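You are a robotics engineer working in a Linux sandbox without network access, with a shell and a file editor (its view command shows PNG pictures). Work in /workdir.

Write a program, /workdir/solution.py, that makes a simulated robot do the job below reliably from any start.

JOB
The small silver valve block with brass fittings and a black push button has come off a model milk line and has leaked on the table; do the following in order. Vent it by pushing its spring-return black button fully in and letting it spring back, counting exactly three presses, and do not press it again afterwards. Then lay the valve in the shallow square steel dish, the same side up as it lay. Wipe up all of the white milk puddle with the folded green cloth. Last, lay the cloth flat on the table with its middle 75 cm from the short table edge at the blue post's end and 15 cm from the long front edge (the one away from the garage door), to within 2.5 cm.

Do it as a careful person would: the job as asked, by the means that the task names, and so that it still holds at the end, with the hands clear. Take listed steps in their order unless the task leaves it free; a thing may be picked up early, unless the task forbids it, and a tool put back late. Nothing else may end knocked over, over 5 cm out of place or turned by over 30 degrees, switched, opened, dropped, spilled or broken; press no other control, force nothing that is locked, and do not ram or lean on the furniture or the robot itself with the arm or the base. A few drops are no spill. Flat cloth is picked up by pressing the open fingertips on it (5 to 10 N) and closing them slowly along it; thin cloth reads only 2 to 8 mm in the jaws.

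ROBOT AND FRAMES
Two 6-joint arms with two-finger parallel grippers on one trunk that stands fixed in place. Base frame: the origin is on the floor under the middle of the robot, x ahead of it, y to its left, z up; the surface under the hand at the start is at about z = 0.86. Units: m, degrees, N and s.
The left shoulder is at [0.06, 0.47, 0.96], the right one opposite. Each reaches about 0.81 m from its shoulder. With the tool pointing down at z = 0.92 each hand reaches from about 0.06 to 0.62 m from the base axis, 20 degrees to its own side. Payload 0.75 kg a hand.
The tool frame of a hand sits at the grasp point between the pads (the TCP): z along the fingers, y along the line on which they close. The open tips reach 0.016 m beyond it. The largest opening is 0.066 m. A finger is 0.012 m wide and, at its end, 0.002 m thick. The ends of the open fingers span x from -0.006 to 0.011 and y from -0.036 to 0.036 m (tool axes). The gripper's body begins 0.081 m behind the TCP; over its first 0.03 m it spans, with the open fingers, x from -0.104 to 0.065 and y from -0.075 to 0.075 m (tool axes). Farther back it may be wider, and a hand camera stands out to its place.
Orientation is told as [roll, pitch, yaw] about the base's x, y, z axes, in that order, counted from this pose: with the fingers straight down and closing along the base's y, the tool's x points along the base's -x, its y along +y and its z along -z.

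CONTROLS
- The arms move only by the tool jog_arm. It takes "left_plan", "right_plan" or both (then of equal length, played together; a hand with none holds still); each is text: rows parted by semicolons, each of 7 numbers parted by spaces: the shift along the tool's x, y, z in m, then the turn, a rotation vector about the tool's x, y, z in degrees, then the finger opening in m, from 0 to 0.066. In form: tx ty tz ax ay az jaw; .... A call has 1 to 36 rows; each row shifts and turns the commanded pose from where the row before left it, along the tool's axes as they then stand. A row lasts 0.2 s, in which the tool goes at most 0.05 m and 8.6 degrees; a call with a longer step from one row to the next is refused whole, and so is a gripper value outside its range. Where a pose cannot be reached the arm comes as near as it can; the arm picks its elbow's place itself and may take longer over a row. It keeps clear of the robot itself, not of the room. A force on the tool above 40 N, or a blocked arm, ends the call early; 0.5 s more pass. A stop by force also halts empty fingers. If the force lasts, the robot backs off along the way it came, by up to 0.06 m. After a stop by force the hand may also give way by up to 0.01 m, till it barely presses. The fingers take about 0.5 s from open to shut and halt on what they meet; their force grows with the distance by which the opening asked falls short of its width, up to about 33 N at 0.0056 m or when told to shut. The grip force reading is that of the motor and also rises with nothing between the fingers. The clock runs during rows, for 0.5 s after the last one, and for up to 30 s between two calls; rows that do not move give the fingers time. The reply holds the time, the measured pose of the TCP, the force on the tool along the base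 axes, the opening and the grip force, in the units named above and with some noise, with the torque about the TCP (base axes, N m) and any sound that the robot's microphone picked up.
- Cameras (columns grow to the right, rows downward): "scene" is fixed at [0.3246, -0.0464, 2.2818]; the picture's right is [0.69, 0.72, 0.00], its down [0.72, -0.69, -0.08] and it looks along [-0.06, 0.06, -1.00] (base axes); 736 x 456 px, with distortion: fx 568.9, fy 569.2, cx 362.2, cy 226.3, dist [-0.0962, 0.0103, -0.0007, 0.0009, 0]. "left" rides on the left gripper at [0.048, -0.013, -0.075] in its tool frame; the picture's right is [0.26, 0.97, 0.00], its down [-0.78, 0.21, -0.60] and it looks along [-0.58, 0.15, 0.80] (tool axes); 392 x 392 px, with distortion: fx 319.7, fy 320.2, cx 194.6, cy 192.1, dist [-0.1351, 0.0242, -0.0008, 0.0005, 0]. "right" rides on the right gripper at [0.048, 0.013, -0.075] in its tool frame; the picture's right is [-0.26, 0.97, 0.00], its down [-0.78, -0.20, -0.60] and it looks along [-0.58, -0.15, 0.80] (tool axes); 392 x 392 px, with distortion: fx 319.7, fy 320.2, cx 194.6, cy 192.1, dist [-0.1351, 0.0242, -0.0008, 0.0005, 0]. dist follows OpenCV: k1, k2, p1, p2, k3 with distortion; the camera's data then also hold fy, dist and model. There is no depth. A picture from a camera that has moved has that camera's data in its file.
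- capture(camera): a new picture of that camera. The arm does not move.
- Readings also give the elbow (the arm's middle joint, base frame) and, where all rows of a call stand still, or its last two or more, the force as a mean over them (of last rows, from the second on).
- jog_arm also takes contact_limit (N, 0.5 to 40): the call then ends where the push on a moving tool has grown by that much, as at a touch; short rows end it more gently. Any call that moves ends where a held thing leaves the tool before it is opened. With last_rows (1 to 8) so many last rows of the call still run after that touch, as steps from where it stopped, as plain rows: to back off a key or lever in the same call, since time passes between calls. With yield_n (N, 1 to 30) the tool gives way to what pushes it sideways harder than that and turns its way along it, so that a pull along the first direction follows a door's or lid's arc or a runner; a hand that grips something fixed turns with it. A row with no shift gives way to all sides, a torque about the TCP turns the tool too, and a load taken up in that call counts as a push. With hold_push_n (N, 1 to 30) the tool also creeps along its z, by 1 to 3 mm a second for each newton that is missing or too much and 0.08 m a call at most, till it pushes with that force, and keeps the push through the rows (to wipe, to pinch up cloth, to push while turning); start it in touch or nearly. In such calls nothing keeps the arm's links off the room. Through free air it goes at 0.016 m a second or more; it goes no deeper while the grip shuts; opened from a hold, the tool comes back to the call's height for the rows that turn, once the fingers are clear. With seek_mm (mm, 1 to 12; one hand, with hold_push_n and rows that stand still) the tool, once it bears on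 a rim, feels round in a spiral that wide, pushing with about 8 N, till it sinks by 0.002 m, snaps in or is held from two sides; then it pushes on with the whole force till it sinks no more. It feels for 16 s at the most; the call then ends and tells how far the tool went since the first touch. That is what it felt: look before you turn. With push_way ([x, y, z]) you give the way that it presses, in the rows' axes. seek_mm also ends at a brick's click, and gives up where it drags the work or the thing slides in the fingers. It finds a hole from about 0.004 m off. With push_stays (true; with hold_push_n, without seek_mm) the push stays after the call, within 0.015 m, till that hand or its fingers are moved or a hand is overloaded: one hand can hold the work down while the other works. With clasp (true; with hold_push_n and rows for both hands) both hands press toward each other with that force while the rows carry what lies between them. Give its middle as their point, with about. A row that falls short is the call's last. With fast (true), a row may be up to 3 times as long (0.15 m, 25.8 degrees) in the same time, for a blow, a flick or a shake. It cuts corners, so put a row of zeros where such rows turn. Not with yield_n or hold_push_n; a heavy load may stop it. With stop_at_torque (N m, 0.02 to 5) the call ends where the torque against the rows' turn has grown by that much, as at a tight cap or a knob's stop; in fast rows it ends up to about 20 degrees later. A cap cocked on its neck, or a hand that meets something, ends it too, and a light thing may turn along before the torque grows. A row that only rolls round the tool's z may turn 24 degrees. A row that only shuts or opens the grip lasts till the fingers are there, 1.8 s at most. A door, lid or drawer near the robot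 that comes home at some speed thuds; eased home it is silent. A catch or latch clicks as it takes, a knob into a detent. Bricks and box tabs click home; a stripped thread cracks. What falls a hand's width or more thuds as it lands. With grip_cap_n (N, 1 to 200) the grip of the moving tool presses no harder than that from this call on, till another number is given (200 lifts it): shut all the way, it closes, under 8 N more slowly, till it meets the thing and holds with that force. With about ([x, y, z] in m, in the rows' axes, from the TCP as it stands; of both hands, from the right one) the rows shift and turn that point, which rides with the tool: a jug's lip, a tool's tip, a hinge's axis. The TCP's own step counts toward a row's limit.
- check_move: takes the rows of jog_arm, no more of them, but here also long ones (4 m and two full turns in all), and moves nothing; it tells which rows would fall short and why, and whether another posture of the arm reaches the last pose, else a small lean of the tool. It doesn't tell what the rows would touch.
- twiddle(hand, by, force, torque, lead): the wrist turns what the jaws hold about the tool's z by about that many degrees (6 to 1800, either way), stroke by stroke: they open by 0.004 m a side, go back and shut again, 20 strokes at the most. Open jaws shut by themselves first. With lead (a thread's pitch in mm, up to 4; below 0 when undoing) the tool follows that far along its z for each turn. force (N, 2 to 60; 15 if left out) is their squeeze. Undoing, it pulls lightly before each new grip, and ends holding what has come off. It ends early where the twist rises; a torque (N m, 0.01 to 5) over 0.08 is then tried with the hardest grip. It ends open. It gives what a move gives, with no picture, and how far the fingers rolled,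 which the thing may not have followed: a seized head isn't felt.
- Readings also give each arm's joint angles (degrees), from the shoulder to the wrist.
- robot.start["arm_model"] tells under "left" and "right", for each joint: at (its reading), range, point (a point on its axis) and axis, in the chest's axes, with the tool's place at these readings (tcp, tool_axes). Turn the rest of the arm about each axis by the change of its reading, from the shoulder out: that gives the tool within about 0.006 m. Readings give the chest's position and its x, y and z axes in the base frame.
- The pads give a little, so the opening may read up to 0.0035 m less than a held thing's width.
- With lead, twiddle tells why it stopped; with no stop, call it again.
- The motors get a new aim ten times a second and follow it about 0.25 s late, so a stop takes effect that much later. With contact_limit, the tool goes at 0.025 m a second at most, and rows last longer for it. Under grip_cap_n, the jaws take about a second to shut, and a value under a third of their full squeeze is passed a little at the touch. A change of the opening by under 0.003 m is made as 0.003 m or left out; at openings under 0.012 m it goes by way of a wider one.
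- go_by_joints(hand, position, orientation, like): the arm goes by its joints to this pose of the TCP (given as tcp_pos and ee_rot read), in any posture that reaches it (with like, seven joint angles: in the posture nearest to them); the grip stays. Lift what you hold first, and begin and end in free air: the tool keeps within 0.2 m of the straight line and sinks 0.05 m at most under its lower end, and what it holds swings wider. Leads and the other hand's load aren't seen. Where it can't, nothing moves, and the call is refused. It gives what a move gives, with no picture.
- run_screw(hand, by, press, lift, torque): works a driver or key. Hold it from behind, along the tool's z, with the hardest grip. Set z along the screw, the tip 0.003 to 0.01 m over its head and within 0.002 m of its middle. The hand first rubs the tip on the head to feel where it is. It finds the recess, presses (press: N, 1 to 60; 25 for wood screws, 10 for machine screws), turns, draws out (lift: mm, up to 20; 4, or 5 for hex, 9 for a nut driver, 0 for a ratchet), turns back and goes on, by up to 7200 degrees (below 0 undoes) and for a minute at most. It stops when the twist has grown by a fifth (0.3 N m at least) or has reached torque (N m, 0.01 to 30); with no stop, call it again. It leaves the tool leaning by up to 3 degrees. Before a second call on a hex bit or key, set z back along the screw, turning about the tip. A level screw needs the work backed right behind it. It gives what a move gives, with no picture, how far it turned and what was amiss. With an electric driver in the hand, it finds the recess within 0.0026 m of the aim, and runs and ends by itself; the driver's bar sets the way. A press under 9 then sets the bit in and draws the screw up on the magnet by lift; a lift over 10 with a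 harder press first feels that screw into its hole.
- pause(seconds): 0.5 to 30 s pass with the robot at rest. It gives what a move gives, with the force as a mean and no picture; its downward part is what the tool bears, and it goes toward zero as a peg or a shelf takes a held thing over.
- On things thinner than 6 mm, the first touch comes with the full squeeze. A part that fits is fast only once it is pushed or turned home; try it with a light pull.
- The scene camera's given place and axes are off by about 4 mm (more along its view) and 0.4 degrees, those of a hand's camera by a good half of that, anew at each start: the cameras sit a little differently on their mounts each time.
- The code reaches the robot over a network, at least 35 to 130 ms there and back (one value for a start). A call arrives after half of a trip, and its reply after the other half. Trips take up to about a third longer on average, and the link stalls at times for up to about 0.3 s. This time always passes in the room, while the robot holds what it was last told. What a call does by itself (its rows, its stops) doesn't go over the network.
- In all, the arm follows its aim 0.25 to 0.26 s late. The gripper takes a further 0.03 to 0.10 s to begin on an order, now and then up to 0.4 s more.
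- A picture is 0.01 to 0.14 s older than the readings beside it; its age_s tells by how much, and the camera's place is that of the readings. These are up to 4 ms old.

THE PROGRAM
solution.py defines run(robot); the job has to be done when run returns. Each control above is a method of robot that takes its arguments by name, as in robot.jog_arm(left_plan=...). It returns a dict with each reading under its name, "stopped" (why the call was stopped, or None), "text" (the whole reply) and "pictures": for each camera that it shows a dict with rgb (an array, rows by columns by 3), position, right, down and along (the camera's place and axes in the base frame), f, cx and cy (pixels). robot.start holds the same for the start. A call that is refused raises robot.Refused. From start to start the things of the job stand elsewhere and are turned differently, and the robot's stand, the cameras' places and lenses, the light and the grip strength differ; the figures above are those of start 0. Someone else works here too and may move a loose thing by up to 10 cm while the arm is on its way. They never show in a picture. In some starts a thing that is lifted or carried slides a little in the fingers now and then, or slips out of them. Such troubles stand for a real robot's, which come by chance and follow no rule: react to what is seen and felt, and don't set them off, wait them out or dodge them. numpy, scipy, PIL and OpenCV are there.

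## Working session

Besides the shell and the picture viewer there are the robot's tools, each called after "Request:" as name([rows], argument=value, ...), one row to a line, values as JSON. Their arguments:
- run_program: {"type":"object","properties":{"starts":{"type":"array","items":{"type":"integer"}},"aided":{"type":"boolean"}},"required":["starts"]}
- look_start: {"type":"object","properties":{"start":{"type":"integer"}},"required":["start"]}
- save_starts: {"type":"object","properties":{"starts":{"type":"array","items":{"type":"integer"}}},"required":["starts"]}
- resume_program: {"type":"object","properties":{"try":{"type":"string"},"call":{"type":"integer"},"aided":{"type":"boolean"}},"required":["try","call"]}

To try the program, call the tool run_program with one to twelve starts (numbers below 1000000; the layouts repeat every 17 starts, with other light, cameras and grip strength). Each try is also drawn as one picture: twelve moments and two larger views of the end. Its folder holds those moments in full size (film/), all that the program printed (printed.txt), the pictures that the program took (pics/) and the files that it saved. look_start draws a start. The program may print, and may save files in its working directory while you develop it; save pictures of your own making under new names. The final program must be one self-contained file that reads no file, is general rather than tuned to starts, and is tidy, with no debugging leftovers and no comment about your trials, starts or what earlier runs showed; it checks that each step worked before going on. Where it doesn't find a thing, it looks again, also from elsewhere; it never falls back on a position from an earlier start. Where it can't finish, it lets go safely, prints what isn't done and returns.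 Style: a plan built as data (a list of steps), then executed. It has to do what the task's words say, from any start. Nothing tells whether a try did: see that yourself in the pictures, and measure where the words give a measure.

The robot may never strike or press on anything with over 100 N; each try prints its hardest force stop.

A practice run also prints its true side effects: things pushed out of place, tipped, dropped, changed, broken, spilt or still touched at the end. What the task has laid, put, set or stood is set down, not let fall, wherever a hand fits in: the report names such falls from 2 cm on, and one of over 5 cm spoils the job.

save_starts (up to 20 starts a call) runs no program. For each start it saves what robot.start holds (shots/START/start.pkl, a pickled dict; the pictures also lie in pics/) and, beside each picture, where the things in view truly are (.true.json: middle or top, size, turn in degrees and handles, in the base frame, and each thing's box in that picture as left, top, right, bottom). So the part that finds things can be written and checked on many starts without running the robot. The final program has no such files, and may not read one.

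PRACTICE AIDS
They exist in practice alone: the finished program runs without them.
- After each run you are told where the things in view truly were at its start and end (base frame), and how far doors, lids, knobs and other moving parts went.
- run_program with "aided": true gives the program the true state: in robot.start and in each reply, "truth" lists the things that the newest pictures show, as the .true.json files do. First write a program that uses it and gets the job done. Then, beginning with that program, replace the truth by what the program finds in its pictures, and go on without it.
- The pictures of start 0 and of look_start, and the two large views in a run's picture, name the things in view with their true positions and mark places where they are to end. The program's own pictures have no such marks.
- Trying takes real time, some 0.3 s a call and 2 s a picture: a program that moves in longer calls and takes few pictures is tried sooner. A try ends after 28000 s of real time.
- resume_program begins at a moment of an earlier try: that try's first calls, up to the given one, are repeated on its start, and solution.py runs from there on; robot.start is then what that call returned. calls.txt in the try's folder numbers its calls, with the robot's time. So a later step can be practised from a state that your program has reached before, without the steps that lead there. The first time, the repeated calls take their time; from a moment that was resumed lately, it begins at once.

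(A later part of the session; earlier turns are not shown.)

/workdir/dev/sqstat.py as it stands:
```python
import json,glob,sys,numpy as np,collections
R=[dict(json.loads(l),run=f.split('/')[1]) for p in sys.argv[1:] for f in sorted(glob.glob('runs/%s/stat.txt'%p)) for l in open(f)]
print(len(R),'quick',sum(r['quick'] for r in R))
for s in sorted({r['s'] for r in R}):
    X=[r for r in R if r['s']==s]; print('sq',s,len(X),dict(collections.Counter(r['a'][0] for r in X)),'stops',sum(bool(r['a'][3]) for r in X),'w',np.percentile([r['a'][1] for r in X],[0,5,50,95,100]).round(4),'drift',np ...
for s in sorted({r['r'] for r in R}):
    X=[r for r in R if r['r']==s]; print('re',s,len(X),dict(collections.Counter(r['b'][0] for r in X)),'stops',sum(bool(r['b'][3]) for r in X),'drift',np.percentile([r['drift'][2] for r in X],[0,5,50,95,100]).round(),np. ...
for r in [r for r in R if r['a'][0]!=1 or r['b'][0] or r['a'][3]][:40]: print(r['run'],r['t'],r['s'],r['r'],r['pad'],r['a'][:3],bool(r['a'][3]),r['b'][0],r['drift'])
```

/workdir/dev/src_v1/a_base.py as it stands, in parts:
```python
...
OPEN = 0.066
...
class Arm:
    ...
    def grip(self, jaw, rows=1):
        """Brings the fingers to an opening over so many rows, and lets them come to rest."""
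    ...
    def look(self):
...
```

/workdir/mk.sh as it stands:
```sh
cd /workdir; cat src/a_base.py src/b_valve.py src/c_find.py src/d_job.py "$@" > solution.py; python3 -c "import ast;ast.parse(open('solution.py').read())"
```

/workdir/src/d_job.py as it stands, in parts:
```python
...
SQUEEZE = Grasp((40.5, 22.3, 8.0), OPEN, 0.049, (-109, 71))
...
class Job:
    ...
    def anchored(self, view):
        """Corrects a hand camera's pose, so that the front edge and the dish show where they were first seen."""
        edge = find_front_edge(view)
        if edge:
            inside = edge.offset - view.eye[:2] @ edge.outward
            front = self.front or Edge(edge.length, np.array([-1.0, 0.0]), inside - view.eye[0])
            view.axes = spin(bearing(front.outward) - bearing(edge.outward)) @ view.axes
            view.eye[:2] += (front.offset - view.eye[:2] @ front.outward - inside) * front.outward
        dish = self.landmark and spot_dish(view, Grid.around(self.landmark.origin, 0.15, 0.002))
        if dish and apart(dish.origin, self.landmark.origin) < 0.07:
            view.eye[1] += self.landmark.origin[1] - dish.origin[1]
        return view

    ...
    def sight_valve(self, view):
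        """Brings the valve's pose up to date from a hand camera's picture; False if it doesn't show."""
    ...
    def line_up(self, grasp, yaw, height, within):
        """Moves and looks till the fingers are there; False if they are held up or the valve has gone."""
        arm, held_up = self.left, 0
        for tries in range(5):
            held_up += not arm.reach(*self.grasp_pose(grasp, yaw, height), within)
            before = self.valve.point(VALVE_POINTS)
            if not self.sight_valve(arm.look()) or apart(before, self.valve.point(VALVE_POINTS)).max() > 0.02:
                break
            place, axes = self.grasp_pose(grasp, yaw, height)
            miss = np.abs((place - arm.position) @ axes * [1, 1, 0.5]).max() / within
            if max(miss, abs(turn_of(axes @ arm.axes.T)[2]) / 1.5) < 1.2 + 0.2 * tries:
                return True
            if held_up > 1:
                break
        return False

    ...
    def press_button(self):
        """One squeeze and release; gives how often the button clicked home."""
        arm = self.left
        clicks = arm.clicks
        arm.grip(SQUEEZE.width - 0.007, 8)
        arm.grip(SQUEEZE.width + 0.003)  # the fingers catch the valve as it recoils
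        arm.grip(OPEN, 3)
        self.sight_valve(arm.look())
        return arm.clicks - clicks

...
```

```bash
cd /workdir; python3 dev/sqstat.py '049_*'
```

```text
800 quick 722
sq d0 400 {1: 400} stops 2 w [0.0099 0.0479 0.0493 0.0505 0.051 ] drift [-18. -12.  -9.  -6.  -5.]
sq d42 400 {1: 400} stops 0 w [0.042  0.0475 0.0494 0.0507 0.0519] drift [-62. -13.  -9.  -6.  -4.]
re 66 800 {0: 800} stops 0 drift [-62. -12.  -9.  -6.  -4.] [ 7.  9. 22.]
049_start0 1236.3 d0 66 [39.8, 22.4, 8.4, -109.3] [1, 0.0483, 32.8] True 0 [-8.2, 1.4, -9.6]
049_start7 1503.2 d0 66 [41.9, 23.4, 7.6, -109.0] [1, 0.0488, 30.0] True 0 [-6.4, 2.1, -10.9]
```

```bash
cd /workdir && python3 - <<'EOF'
import json,glob,numpy as np
R=[dict(json.loads(l),run=f.split('/')[1]) for p in ('046_*','049_*') for f in sorted(glob.glob('runs/%s/stat.txt'%p)) for l in open(f)]
for r in R:
    if r['a'][1]<0.0468 or r['drift'][2]<-19: print(r['run'],r['t'],r['s'],r['pad'],r['a'][:3],r['drift'],r['quick'])
R=[r for r in R if r['a'][1]>0.046]
P=np.array([r['pad'] for r in R]); P[:,3]=(P[:,3]+109+90)%180-90; w=np.array([r['a'][1] for r in R])*1000
print(P.mean(0),P.std(0))
A=np.c_[P-P.mean(0),np.ones(len(P))]; c=np.linalg.lstsq(A,w,rcond=None)[0]; print(c,(w-A@c).std())
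for lo in np.arange(20,24.6,0.75):
    m=(P[:,1]>=lo)&(P[:,1]<lo+0.75)
    if m.sum(): print(lo,m.sum(),np.percentile(w[m],[0,5,50,100]).round(1),np.percentile([r['drift'][2] for r,k in zip(R,m) if k],[0,5,50]).round())
for run in sorted({r['run'] for r in R if r['run'].startswith('049')}):
    for s in ('d42','d0'):
        X=[r for r in R if r['run']==run and r['s']==s]; print(run,s,np.percentile([r['a'][2] for r in X],[0,5,50,100]).round(1))
EOF
```

```text
046_start104 648.3 own [40.7, 23.4, 8.5, -109.0] [1, 0.0419, 0.1] [-4.9, -1.7, -22.0] True
046_start13 1507.6 own [40.5, 22.6, 8.3, -108.7] [1, 0.0422, 0.2] [-13.0, -6.8, -40.1] True
049_start0 819.9 d42 [39.0, 23.6, 6.8, 70.9] [1, 0.0467, 31.6] [-12.4, 2.2, -17.5] True
049_start0 1229.8 d42 [40.7, 23.6, 6.8, -109.1] [1, 0.0466, 28.8] [-8.9, 2.2, -13.9] False
049_start0 1644.5 d42 [40.7, 21.6, 7.2, -109.1] [1, 0.042, 0.0] [-14.4, -16.6, -61.8] True
049_start104 952.9 d0 [38.9, 22.3, 7.2, 69.9] [1, 0.0465, 33.5] [-10.7, 2.4, -14.7] True
049_start104 1426.0 d0 [40.1, 22.5, 8.7, -109.1] [1, 0.0099, 32.8] [5.4, -13.0, -18.4] True
049_start5 421.2 d42 [39.7, 22.9, 7.3, -109.5] [1, 0.042, 0.1] [-7.2, -1.7, -20.7] True
[4.04677888e+01 2.23344554e+01 8.30475248e+00 3.06270627e-02] [0.80717414 0.76150859 1.33657011 0.29855417]
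[ 1.30231729e-01 -5.30881693e-01  2.21600674e-02  6.84946606e-03
  4.93518152e+01] 0.7356815408824138
20.0 30 [48.2 48.6 50.5 51.9] [-11.  -9.  -7.]
20.75 170 [47.9 48.5 50.2 51.2] [-12. -11.  -8.]
21.5 489 [46.9 48.2 49.7 51.3] [-18. -12.  -8.]
22.25 494 [46.5 48.  49.2 50.9] [-18. -12.  -9.]
23.0 286 [46.6 47.5 48.8 50.7] [-18. -13.  -9.]
23.75 45 [46.9 47.3 48.2 50.1] [-18. -14. -10.]
24.5 1 [46.9 46.9 46.9 46.9] [-18. -18. -18.]
049_start0 d42 [26.3 26.8 32.2 33.1]
049_start0 d0 [30.4 32.2 32.9 33.7]
049_start104 d42 [25.4 26.  32.  33.1]
049_start104 d0 [31.2 31.9 32.7 33.8]
049_start5 d42 [15.8 16.2 18.7 20.5]
049_start5 d0 [18.  19.4 19.9 20.5]
049_start7 d42 [23.9 24.2 29.3 30.1]
049_start7 d0 [28.8 29.4 29.8 30.6]
```

```bash
cd /workdir && python3 - <<'EOF'
s=open('src/d_job.py').read()
old=s[s.index('        """One squeeze and release; gives'):s.index('        self.sight_valve(arm.look())\n        return arm.clicks - clicks')]
new='''        """Squeezes and releases, each in one stroke so that the button can't bounce; gives how often it clicked."""
        arm = self.left
        clicks = arm.clicks
        arm.grip(SQUEEZE.width - 0.01)
        arm.grip(OPEN)
'''
s=s.replace(old,new)
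s=s.replace('''        """Corrects a hand camera's pose, so that the front edge and the dish show where they were first seen."""
''','''        """Corrects a hand camera's pose, so that the front edge and the dish show where they were first seen.

        Until the front edge is known, the robot is taken to stand square to it.
        """
''')
open('src/d_job.py','w').write(s)
EOF
sh mk.sh dev/spy.py; awk 'length>120' src/*.py
```

```text
(no output)
```

Request:
run_program(starts=[105,122,54,63], aided=true)

```text
start 105: the program ran to its end; ended at 303 s after 184 calls; force stops 0; side effects: none; picture: runs/050_start105/film.png
truly, at the start (base frame, m): black valve button middle [0.235, 0.04, 0.876], slid to -0.0 (shut 0.0, open 0.004); push-button air valve middle [0.249, 0.073, 0.874], turned -15.0 degrees; weigh dish top [0.4, 0.301, 0.864], turned -176.0 degrees; folded cleaning cloth middle [0.342, -0.203, 0.87], turned -125.0 degrees; table front strip top [0.325, -0.17, 0.86], turned -90.0 degrees; square weighing dish middle [0.4, 0.301, 0.866], turned -176.0 degrees; bearing inner ring middle [0.621, 0.263, 0.892], turned to 0.0 degrees (shut 0.0, open 360.0); black pillow block bearing middle [0.623, 0.263, 0.893], turned -90.0 degrees; steel spur gear middle [0.525, -0.305, 0.874], turned -90.0 degrees; dark v-belt sheave middle [0.604, 0.402, 0.872], turned -90.0 degrees; set-screw shaft collar middle [0.5, -0.38, 0.867], turned -90.0 degrees; polished stepped shaft middle [0.672, 0.377, 0.873], turned -90.0 degrees
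truly, at the end (base frame, m): black valve button middle [0.382, 0.268, 0.88], slid to -0.0 (shut 0.0, open 0.004); push-button air valve middle [0.408, 0.292, 0.878], turned -40.0 degrees; weigh dish top [0.4, 0.301, 0.864], turned -176.0 degrees; folded cleaning cloth middle [0.334, -0.135, 0.87], turned -92.0 degrees; table front strip top [0.325, -0.17, 0.86], turned -90.0 degrees
truly, parts that move: black valve button slides from 0 (shut) to 4 (open) mm: -0 at the start, -0 to 4 on the way, -0 at the end; bearing inner ring turns from 0 (shut) to 360 (open) degrees: 0 at the start, 0 to 0 on the way, 0 at the end; long puller jaw turns from -4 (shut) to 45 (open) degrees: -0 at the start, -0 to -0 on the way, -0 at the end; short puller jaw turns from -4 (shut) to 45 (open) degrees: -0 at the start, -0 to -0 on the way, -0 at the end; puller forcing screw turns from 0 (shut) to 6912 (open) degrees: 1440 at the start, 1440 to 1440 on the way, 1440 at the end; grease gun nozzle slides from 0 (shut) to 14 (open) mm: -0 at the start, -0 to -0 on the way, -0 at the end
Done: look over the table.
Done: press the button three times.
Done: lay the valve in the dish.
Done: wipe up the milk.
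Done: lay the cloth in its place.
t 302.4 clicks 3

start 122: the program ran to its end; ended at 483 s after 297 calls; force stops 0; side effects: none; picture: runs/050_start122/film.png
truly, at the start (base frame, m): black valve button middle [0.235, 0.04, 0.876], slid to -0.0 (shut 0.0, open 0.004); push-button air valve middle [0.249, 0.073, 0.874], turned -15.0 degrees; weigh dish top [0.4, 0.301, 0.864], turned -176.0 degrees; folded cleaning cloth middle [0.342, -0.203, 0.87], turned -125.0 degrees; table front strip top [0.325, -0.17, 0.86], turned -90.0 degrees; square weighing dish middle [0.4, 0.301, 0.866], turned -176.0 degrees; bearing inner ring middle [0.621, 0.263, 0.892], turned to 0.0 degrees (shut 0.0, open 360.0); black pillow block bearing middle [0.623, 0.263, 0.893], turned -90.0 degrees; steel spur gear middle [0.525, -0.305, 0.874], turned -90.0 degrees; set-screw shaft collar middle [0.5, -0.38, 0.867], turned -90.0 degrees; dark v-belt sheave middle [0.604, 0.402, 0.872], turned -90.0 degrees; scrubbing brush middle [0.615, -0.315, 0.877], turned -8.0 degrees; polished stepped shaft middle [0.672, 0.377, 0.873], turned -90.0 degrees; push-type grease gun middle [0.622, -0.405, 0.879], turned 2.0 degrees; corroded stub shaft middle [0.765, 0.189, 0.874], turned -90.0 degrees; tin with rust-guard oil middle [0.515, -0.495, 0.882], turned -90.0 degrees
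truly, at the end (base frame, m): black valve button middle [0.381, 0.272, 0.88], slid to -0.0 (shut 0.0, open 0.004); push-button air valve middle [0.407, 0.296, 0.878], turned -40.0 degrees; weigh dish top [0.4, 0.301, 0.864], turned -176.0 degrees; folded cleaning cloth middle [0.344, -0.13, 0.87], turned -108.0 degrees; table front strip top [0.325, -0.17, 0.86], turned -90.0 degrees
truly, parts that move: black valve button slides from 0 (shut) to 4 (open) mm: -0 at the start, -0 to 4 on the way, -0 at the end; bearing inner ring turns from 0 (shut) to 360 (open) degrees: 0 at the start, 0 to 0 on the way, 0 at the end; grease gun nozzle slides from 0 (shut) to 14 (open) mm: -0 at the start, -0 to -0 on the way, -0 at the end
Done: look over the table.
Done: press the button three times.
Done: lay the valve in the dish.
Done: wipe up the milk.
Done: lay the cloth in its place.
t 482.6 clicks 3

start 54: the program ran to its end; ended at 298 s after 174 calls; force stops 0; side effects: none; picture: runs/050_start54/film.png
truly, at the start (base frame, m): black valve button middle [0.235, 0.04, 0.876], slid to -0.0 (shut 0.0, open 0.004); push-button air valve middle [0.249, 0.073, 0.874], turned -15.0 degrees; weigh dish top [0.4, 0.301, 0.864], turned -176.0 degrees; folded cleaning cloth middle [0.342, -0.203, 0.87], turned -125.0 degrees; table front strip top [0.325, -0.17, 0.86], turned -90.0 degrees; square weighing dish middle [0.4, 0.301, 0.866], turned -176.0 degrees; bearing inner ring middle [0.621, 0.263, 0.892], turned to 0.0 degrees (shut 0.0, open 360.0); black pillow block bearing middle [0.623, 0.263, 0.893], turned -90.0 degrees; steel spur gear middle [0.525, -0.305, 0.874], turned -90.0 degrees; dark v-belt sheave middle [0.605, 0.402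, 0.872], turned -90.0 degrees; set-screw shaft collar middle [0.5, -0.38, 0.867], turned -90.0 degrees
truly, at the end (base frame, m): black valve button middle [0.436, 0.278, 0.88], slid to -0.0 (shut 0.0, open 0.004); push-button air valve middle [0.411, 0.304, 0.878], turned 52.0 degrees; weigh dish top [0.4, 0.301, 0.864], turned -176.0 degrees; folded cleaning cloth middle [0.334, -0.123, 0.87], turned -91.0 degrees; table front strip top [0.325, -0.17, 0.86], turned -90.0 degrees
truly, parts that move: black valve button slides from 0 (shut) to 4 (open) mm: -0 at the start, -0 to 4 on the way, -0 at the end; bearing inner ring turns from 0 (shut) to 360 (open) degrees: 0 at the start, 0 to 0 on the way, 0 at the end; long puller jaw turns from -4 (shut) to 45 (open) degrees: -0 at the start, -0 to -0 on the way, -0 at the end; short puller jaw turns from -4 (shut) to 45 (open) degrees: -0 at the start, -0 to -0 on the way, -0 at the end; puller forcing screw turns from 0 (shut) to 6912 (open) degrees: 1440 at the start, 1440 to 1440 on the way, 1440 at the end; grease gun nozzle slides from 0 (shut) to 14 (open) mm: -0 at the start, -0 to -0 on the way, -0 at the end
Done: look over the table.
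Done: press the button three times.
Done: lay the valve in the dish.
Done: wipe up the milk.
Done: lay the cloth in its place.
t 297.9 clicks 3

start 63: the program ran to its end; ended at 534 s after 287 calls; force stops 0; side effects: none; picture: runs/050_start63/film.png
truly, at the start (base frame, m): weigh dish top [0.315, 0.311, 0.864], turned 26.0 degrees; folded cleaning cloth middle [0.326, -0.266, 0.87], turned 171.0 degrees; table front strip top [0.325, -0.12, 0.86], turned -90.0 degrees; square weighing dish middle [0.315, 0.311, 0.866], turned 26.0 degrees; steel spur gear middle [0.525, -0.255, 0.874], turned -90.0 degrees; set-screw shaft collar middle [0.5, -0.33, 0.867], turned -90.0 degrees; scrubbing brush middle [0.615, -0.265, 0.877], turned -8.0 degrees; bearing inner ring middle [0.621, 0.313, 0.892], turned to 0.0 degrees (shut 0.0, open 360.0); push-type grease gun middle [0.622, -0.355, 0.879], turned 2.0 degrees; black pillow block bearing middle [0.623, 0.313, 0.893], turned -90.0 degrees
truly, at the end (base frame, m): black valve button middle [0.359, 0.306, 0.88], slid to -0.0 (shut 0.0, open 0.004); push-button air valve middle [0.327, 0.321, 0.878], turned 74.0 degrees; weigh dish top [0.315, 0.311, 0.864], turned 26.0 degrees; folded cleaning cloth middle [0.336, -0.086, 0.87], turned 178.0 degrees; table front strip top [0.325, -0.12, 0.86], turned -90.0 degrees; square weighing dish middle [0.315, 0.311, 0.866], turned 26.0 degrees; dark v-belt sheave middle [0.604, 0.452, 0.872], turned -90.0 degrees; split coupling cover middle [0.61, 0.576, 0.892], turned -90.0 degrees
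truly, parts that move: bearing inner ring turns from 0 (shut) to 360 (open) degrees: 0 at the start, 0 to 0 on the way, 0 at the end; black valve button slides from 0 (shut) to 4 (open) mm: -0 at the start, -0 to 4 on the way, -0 at the end
Done: look over the table.
Done: press the button three times.
Done: lay the valve in the dish.
Done: wipe up the milk.
Done: lay the cloth in its place.
t 533.9 clicks 3
```

```bash
cd /workdir && grep -E "END|STOPPED|PRESS|  edge" runs/050_start*/log.txt | cut -c1-200; grep -h TEXT runs/050_start*/log.txt | grep -v click
```

```text
runs/050_start105/log.txt:  edge 0 0.586 [-1.      0.0035] -0.1755
runs/050_start105/log.txt:  edge 0 0.006 [0.014  0.9999] 0.4815
runs/050_start105/log.txt:  edge 1 0.202 [-0.9999 -0.014 ] -0.1945
runs/050_start105/log.txt:  edge 1 0.329 [0.014  0.9999] 0.6145
runs/050_start105/log.txt:PRESS 1 looks 6 pad [40.3 22.3  7.8] [  -0.5    0.1 -108.8] w (0.0492, 21.1) drift [-8.  2.] -10 pic 6
runs/050_start105/log.txt:PRESS 1 looks 5 pad [39.4 22.8  8.3] [   0.4    0.5 -108.8] w (0.0479, 18.0) drift [-9.  2.] -12 pic 11
runs/050_start105/log.txt:PRESS 1 looks 6 pad [40.7 22.8  7.1] [  -0.    -0.  -108.8] w (0.0488, 20.6) drift [-7.  3.] -9 pic 17
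runs/050_start105/log.txt:END 302.4 clicks 3 0 ('cloth', [-6.0, -5.0], 'valve', 46, 0.878, 0)
runs/050_start122/log.txt:  edge 0 0.917 [-1.  0.] -0.1905
runs/050_start122/log.txt:  edge 0 0.044 [-0.0105  0.9999] 0.6115
runs/050_start122/log.txt:  edge 1 0.244 [-1.    -0.007] -0.1855
runs/050_start122/log.txt:  edge 1 0.349 [0.0105 0.9999] 0.6225
runs/050_start122/log.txt:PRESS 1 looks 9 pad [41.5 22.4  8. ] [ 0.   0.  70.8] w (0.0494, 21.3) drift [-6.  3.] -9 pic 10
runs/050_start122/log.txt:PRESS 1 looks 6 pad [40.1 21.5  7.5] [-0.5 -0.1 70.8] w (0.049, 21.0) drift [-7.  1.] -9 pic 16
runs/050_start122/log.txt:PRESS 1 looks 6 pad [40.4 21.7  7.3] [   0.2   -0.5 -109.1] w (0.0506, 20.8) drift [-6.  2.] -7 pic 22
runs/050_start122/log.txt:END 482.6 clicks 3 0 ('cloth', [4.0, 0.0], 'valve', 45, 0.878, 0)
runs/050_start54/log.txt:  edge 0 0.706 [-1.     -0.0035] -0.1835
runs/050_start54/log.txt:  edge 0 0.002 [0.014  0.9999] 0.4565
runs/050_start54/log.txt:  edge 1 0.162 [-1.    -0.007] -0.1875
runs/050_start54/log.txt:  edge 1 0.311 [0.007 1.   ] 0.6165
runs/050_start54/log.txt:PRESS 1 looks 6 pad [40.8 22.1  7.5] [   0.4    0.2 -108.9] w (0.0498, 29.8) drift [-6.  2.] -8 pic 6
runs/050_start54/log.txt:PRESS 1 looks 4 pad [40.7 22.9  9.2] [   0.5   -0.2 -109.3] w (0.0497, 29.6) drift [-5.  3.] -7 pic 10
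runs/050_start54/log.txt:PRESS 1 looks 5 pad [40.6 22.5  6.5] [   0.2    0.1 -109. ] w (0.049, 29.9) drift [-6.  4.] -10 pic 15
runs/050_start54/log.txt:END 297.9 clicks 3 0 ('cloth', [-6.0, 7.0], 'valve', 45, 0.878, 0)
runs/050_start63/log.txt:  edge 0 0.000 [-0.9903  0.1392] -0.2205
runs/050_start63/log.txt:  edge 1 0.206 [-0.9999  0.014 ] -0.1865
runs/050_start63/log.txt:  edge 1 0.195 [-0.9999 -0.014 ] -0.1965
runs/050_start63/log.txt:  edge 2 0.202 [-1.      0.0035] -0.1905
runs/050_start63/log.txt:  edge 2 0.000 [0.0035 1.    ] 0.5105
runs/050_start63/log.txt:  edge 3 0.202 [-0.9999  0.014 ] -0.1865
runs/050_start63/log.txt:  edge 3 0.316 [-0.0175  0.9998] 0.6555
runs/050_start63/log.txt:  edge 4 0.203 [-1.  0.] -0.1915
runs/050_start63/log.txt:  edge 5 0.190 [-0.9999  0.0105] -0.1885
runs/050_start63/log.txt:  edge 6 0.414 [-1.     0.007] -0.1905
runs/050_start63/log.txt:PRESS 1 looks 10 pad [40.  22.3  7.1] [   0.6    0.  -108.9] w (0.048, 19.9) drift [-8.  0.] -10 pic 15
runs/050_start63/log.txt:PRESS 1 looks 4 pad [39.8 21.7  7.6] [   0.5    0.  -108.9] w (0.0485, 20.1) drift [-8.  0.] -10 pic 19
runs/050_start63/log.txt:PRESS 1 looks 5 pad [39.5 21.8  6.8] [  -0.5   -0.1 -108.9] w (0.0505, 20.6) drift [-7.  2.] -6 pic 24
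runs/050_start63/log.txt:  edge 33 0.250 [-0.9999  0.014 ] -0.1835
runs/050_start63/log.txt:  edge 34 0.460 [-1.     0.007] -0.1865
runs/050_start63/log.txt:  edge 35 0.435 [-1.      0.0035] -0.1875
runs/050_start63/log.txt:  edge 39 0.250 [-0.9999  0.014 ] -0.1845
runs/050_start63/log.txt:  edge 40 0.444 [-1.     0.007] -0.1865
runs/050_start63/log.txt:  edge 44 0.247 [-0.9999  0.014 ] -0.1835
runs/050_start63/log.txt:  edge 45 0.460 [-1.     0.007] -0.1865
runs/050_start63/log.txt:  edge 46 0.450 [-1.     0.007] -0.1865
runs/050_start63/log.txt:  edge 50 0.262 [-0.9999  0.014 ] -0.1835
runs/050_start63/log.txt:  edge 51 0.428 [-1.     0.007] -0.1875
runs/050_start63/log.txt:END 533.9 clicks 3 0 ('cloth', [-4.0, -6.0], 'valve', 49, 0.878, 0)
```

```bash
cd /workdir && grep -E "^>>|^<<|  cloth|milk|shows" runs/050_start122/log.txt | cut -c1-200
```

```text
  milk 1 [(1280, [0.38, -0.008])]
  milk 1 [(1280, [0.38, -0.008])]
<< lies_handy True
<< lies_handy True
<< close_in True
>> press_button 94.2
<< lies_handy True
<< close_in True
>> press_button 129.3
<< lies_handy True
<< close_in True
>> press_button 169.7
>> pick_up_valve 173.7
<< close_in True
<< pick_up_valve True
>> carry_over_dish 201.2
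>> let_go 215.8
<< valve_is_in_dish False
>> pick_up_valve 242.1
<< close_in True
<< pick_up_valve True
>> carry_over_dish 266.8
>> let_go 275.0
<< valve_is_in_dish True
  cloth 38 (array([ 0.3449, -0.1962]), array([0.1544, 0.8201]), '-34.3') [[0.342, -0.203, 0.87], -125.0, [0.161, 0.168, 0.02]]
>> slide_cloth 300.4 [[0.15, 0.798]]
  shows_cloth 39 True
  cloth 40 (array([ 0.3522, -0.174 ]), array([0.1617, 0.798 ]), '-24.2') [[0.349, -0.181, 0.87], -115.0, [0.161, 0.168, 0.02]]
>> slide_cloth 332.7 [[0.18, 0.798], [0.18, 0.625], [0.18, 0.715], [0.18, 0.625], [0.18, 0.798]]
  shows_cloth 41 True
  cloth 42 (array([ 0.3568, -0.1841]), array([0.1663, 0.808 ]), '-38.2') [[0.354, -0.191, 0.87], -129.0, [0.161, 0.168, 0.02]]
  milk 42 []
>> slide_cloth 386.3 [[0.15, 0.75]]
  shows_cloth 43 True
  cloth 44 (array([ 0.3493, -0.125 ]), array([0.1588, 0.7489]), '-18.5') [[0.346, -0.131, 0.87], -109.0, [0.161, 0.168, 0.02]]
>> slide_cloth 419.4 [[0.146, 0.751]]
  shows_cloth 45 True
  cloth 46 (array([ 0.3482, -0.1236]), array([0.1577, 0.7475]), '-17.6') [[0.345, -0.13, 0.87], -108.0, [0.161, 0.168, 0.02]]
>> slide_cloth 451.1 [[0.146, 0.751]]
  shows_cloth 47 True
  cloth 48 (array([ 0.3466, -0.1236]), array([0.1561, 0.7476]), '-17.2') [[0.344, -0.13, 0.87], -108.0, [0.161, 0.168, 0.02]]
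```

View /workdir/runs/050_start122/film.png

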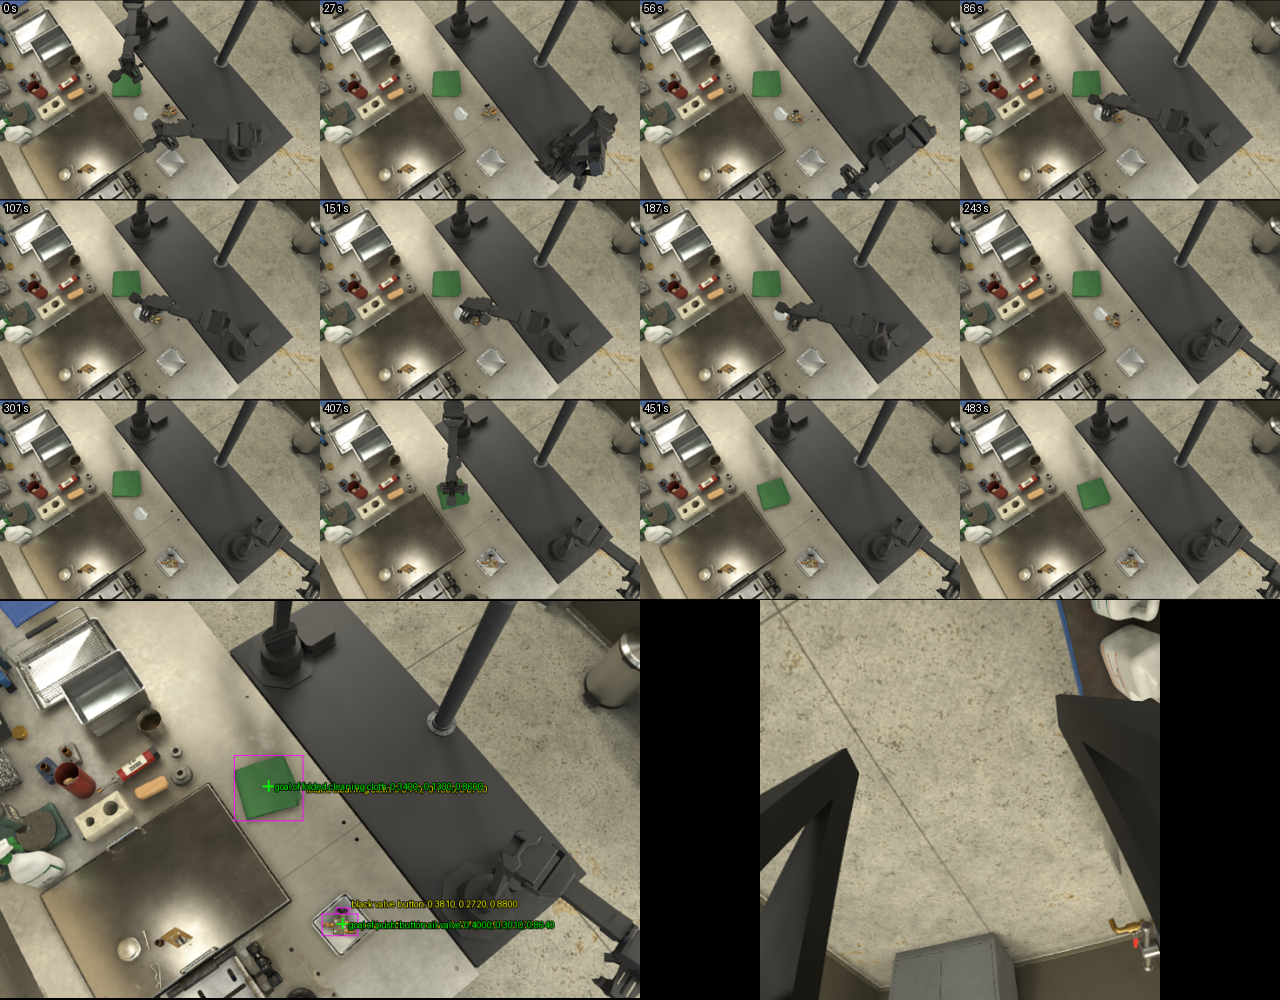

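```bash
cd /workdir && sh mk.sh && md5sum solution.py && cp solution.py dev/solution_v3.py && rm -rf dev/src_v3 && cp -r src dev/src_v3 && python3 -m pyflakes solution.py; grep -n "open(\|truth\|pickle" solution.py
```

```text
3f0bcb9540c2b06afc4a2ab0db167fac  solution.py
python3.13: No module named pyflakes
```

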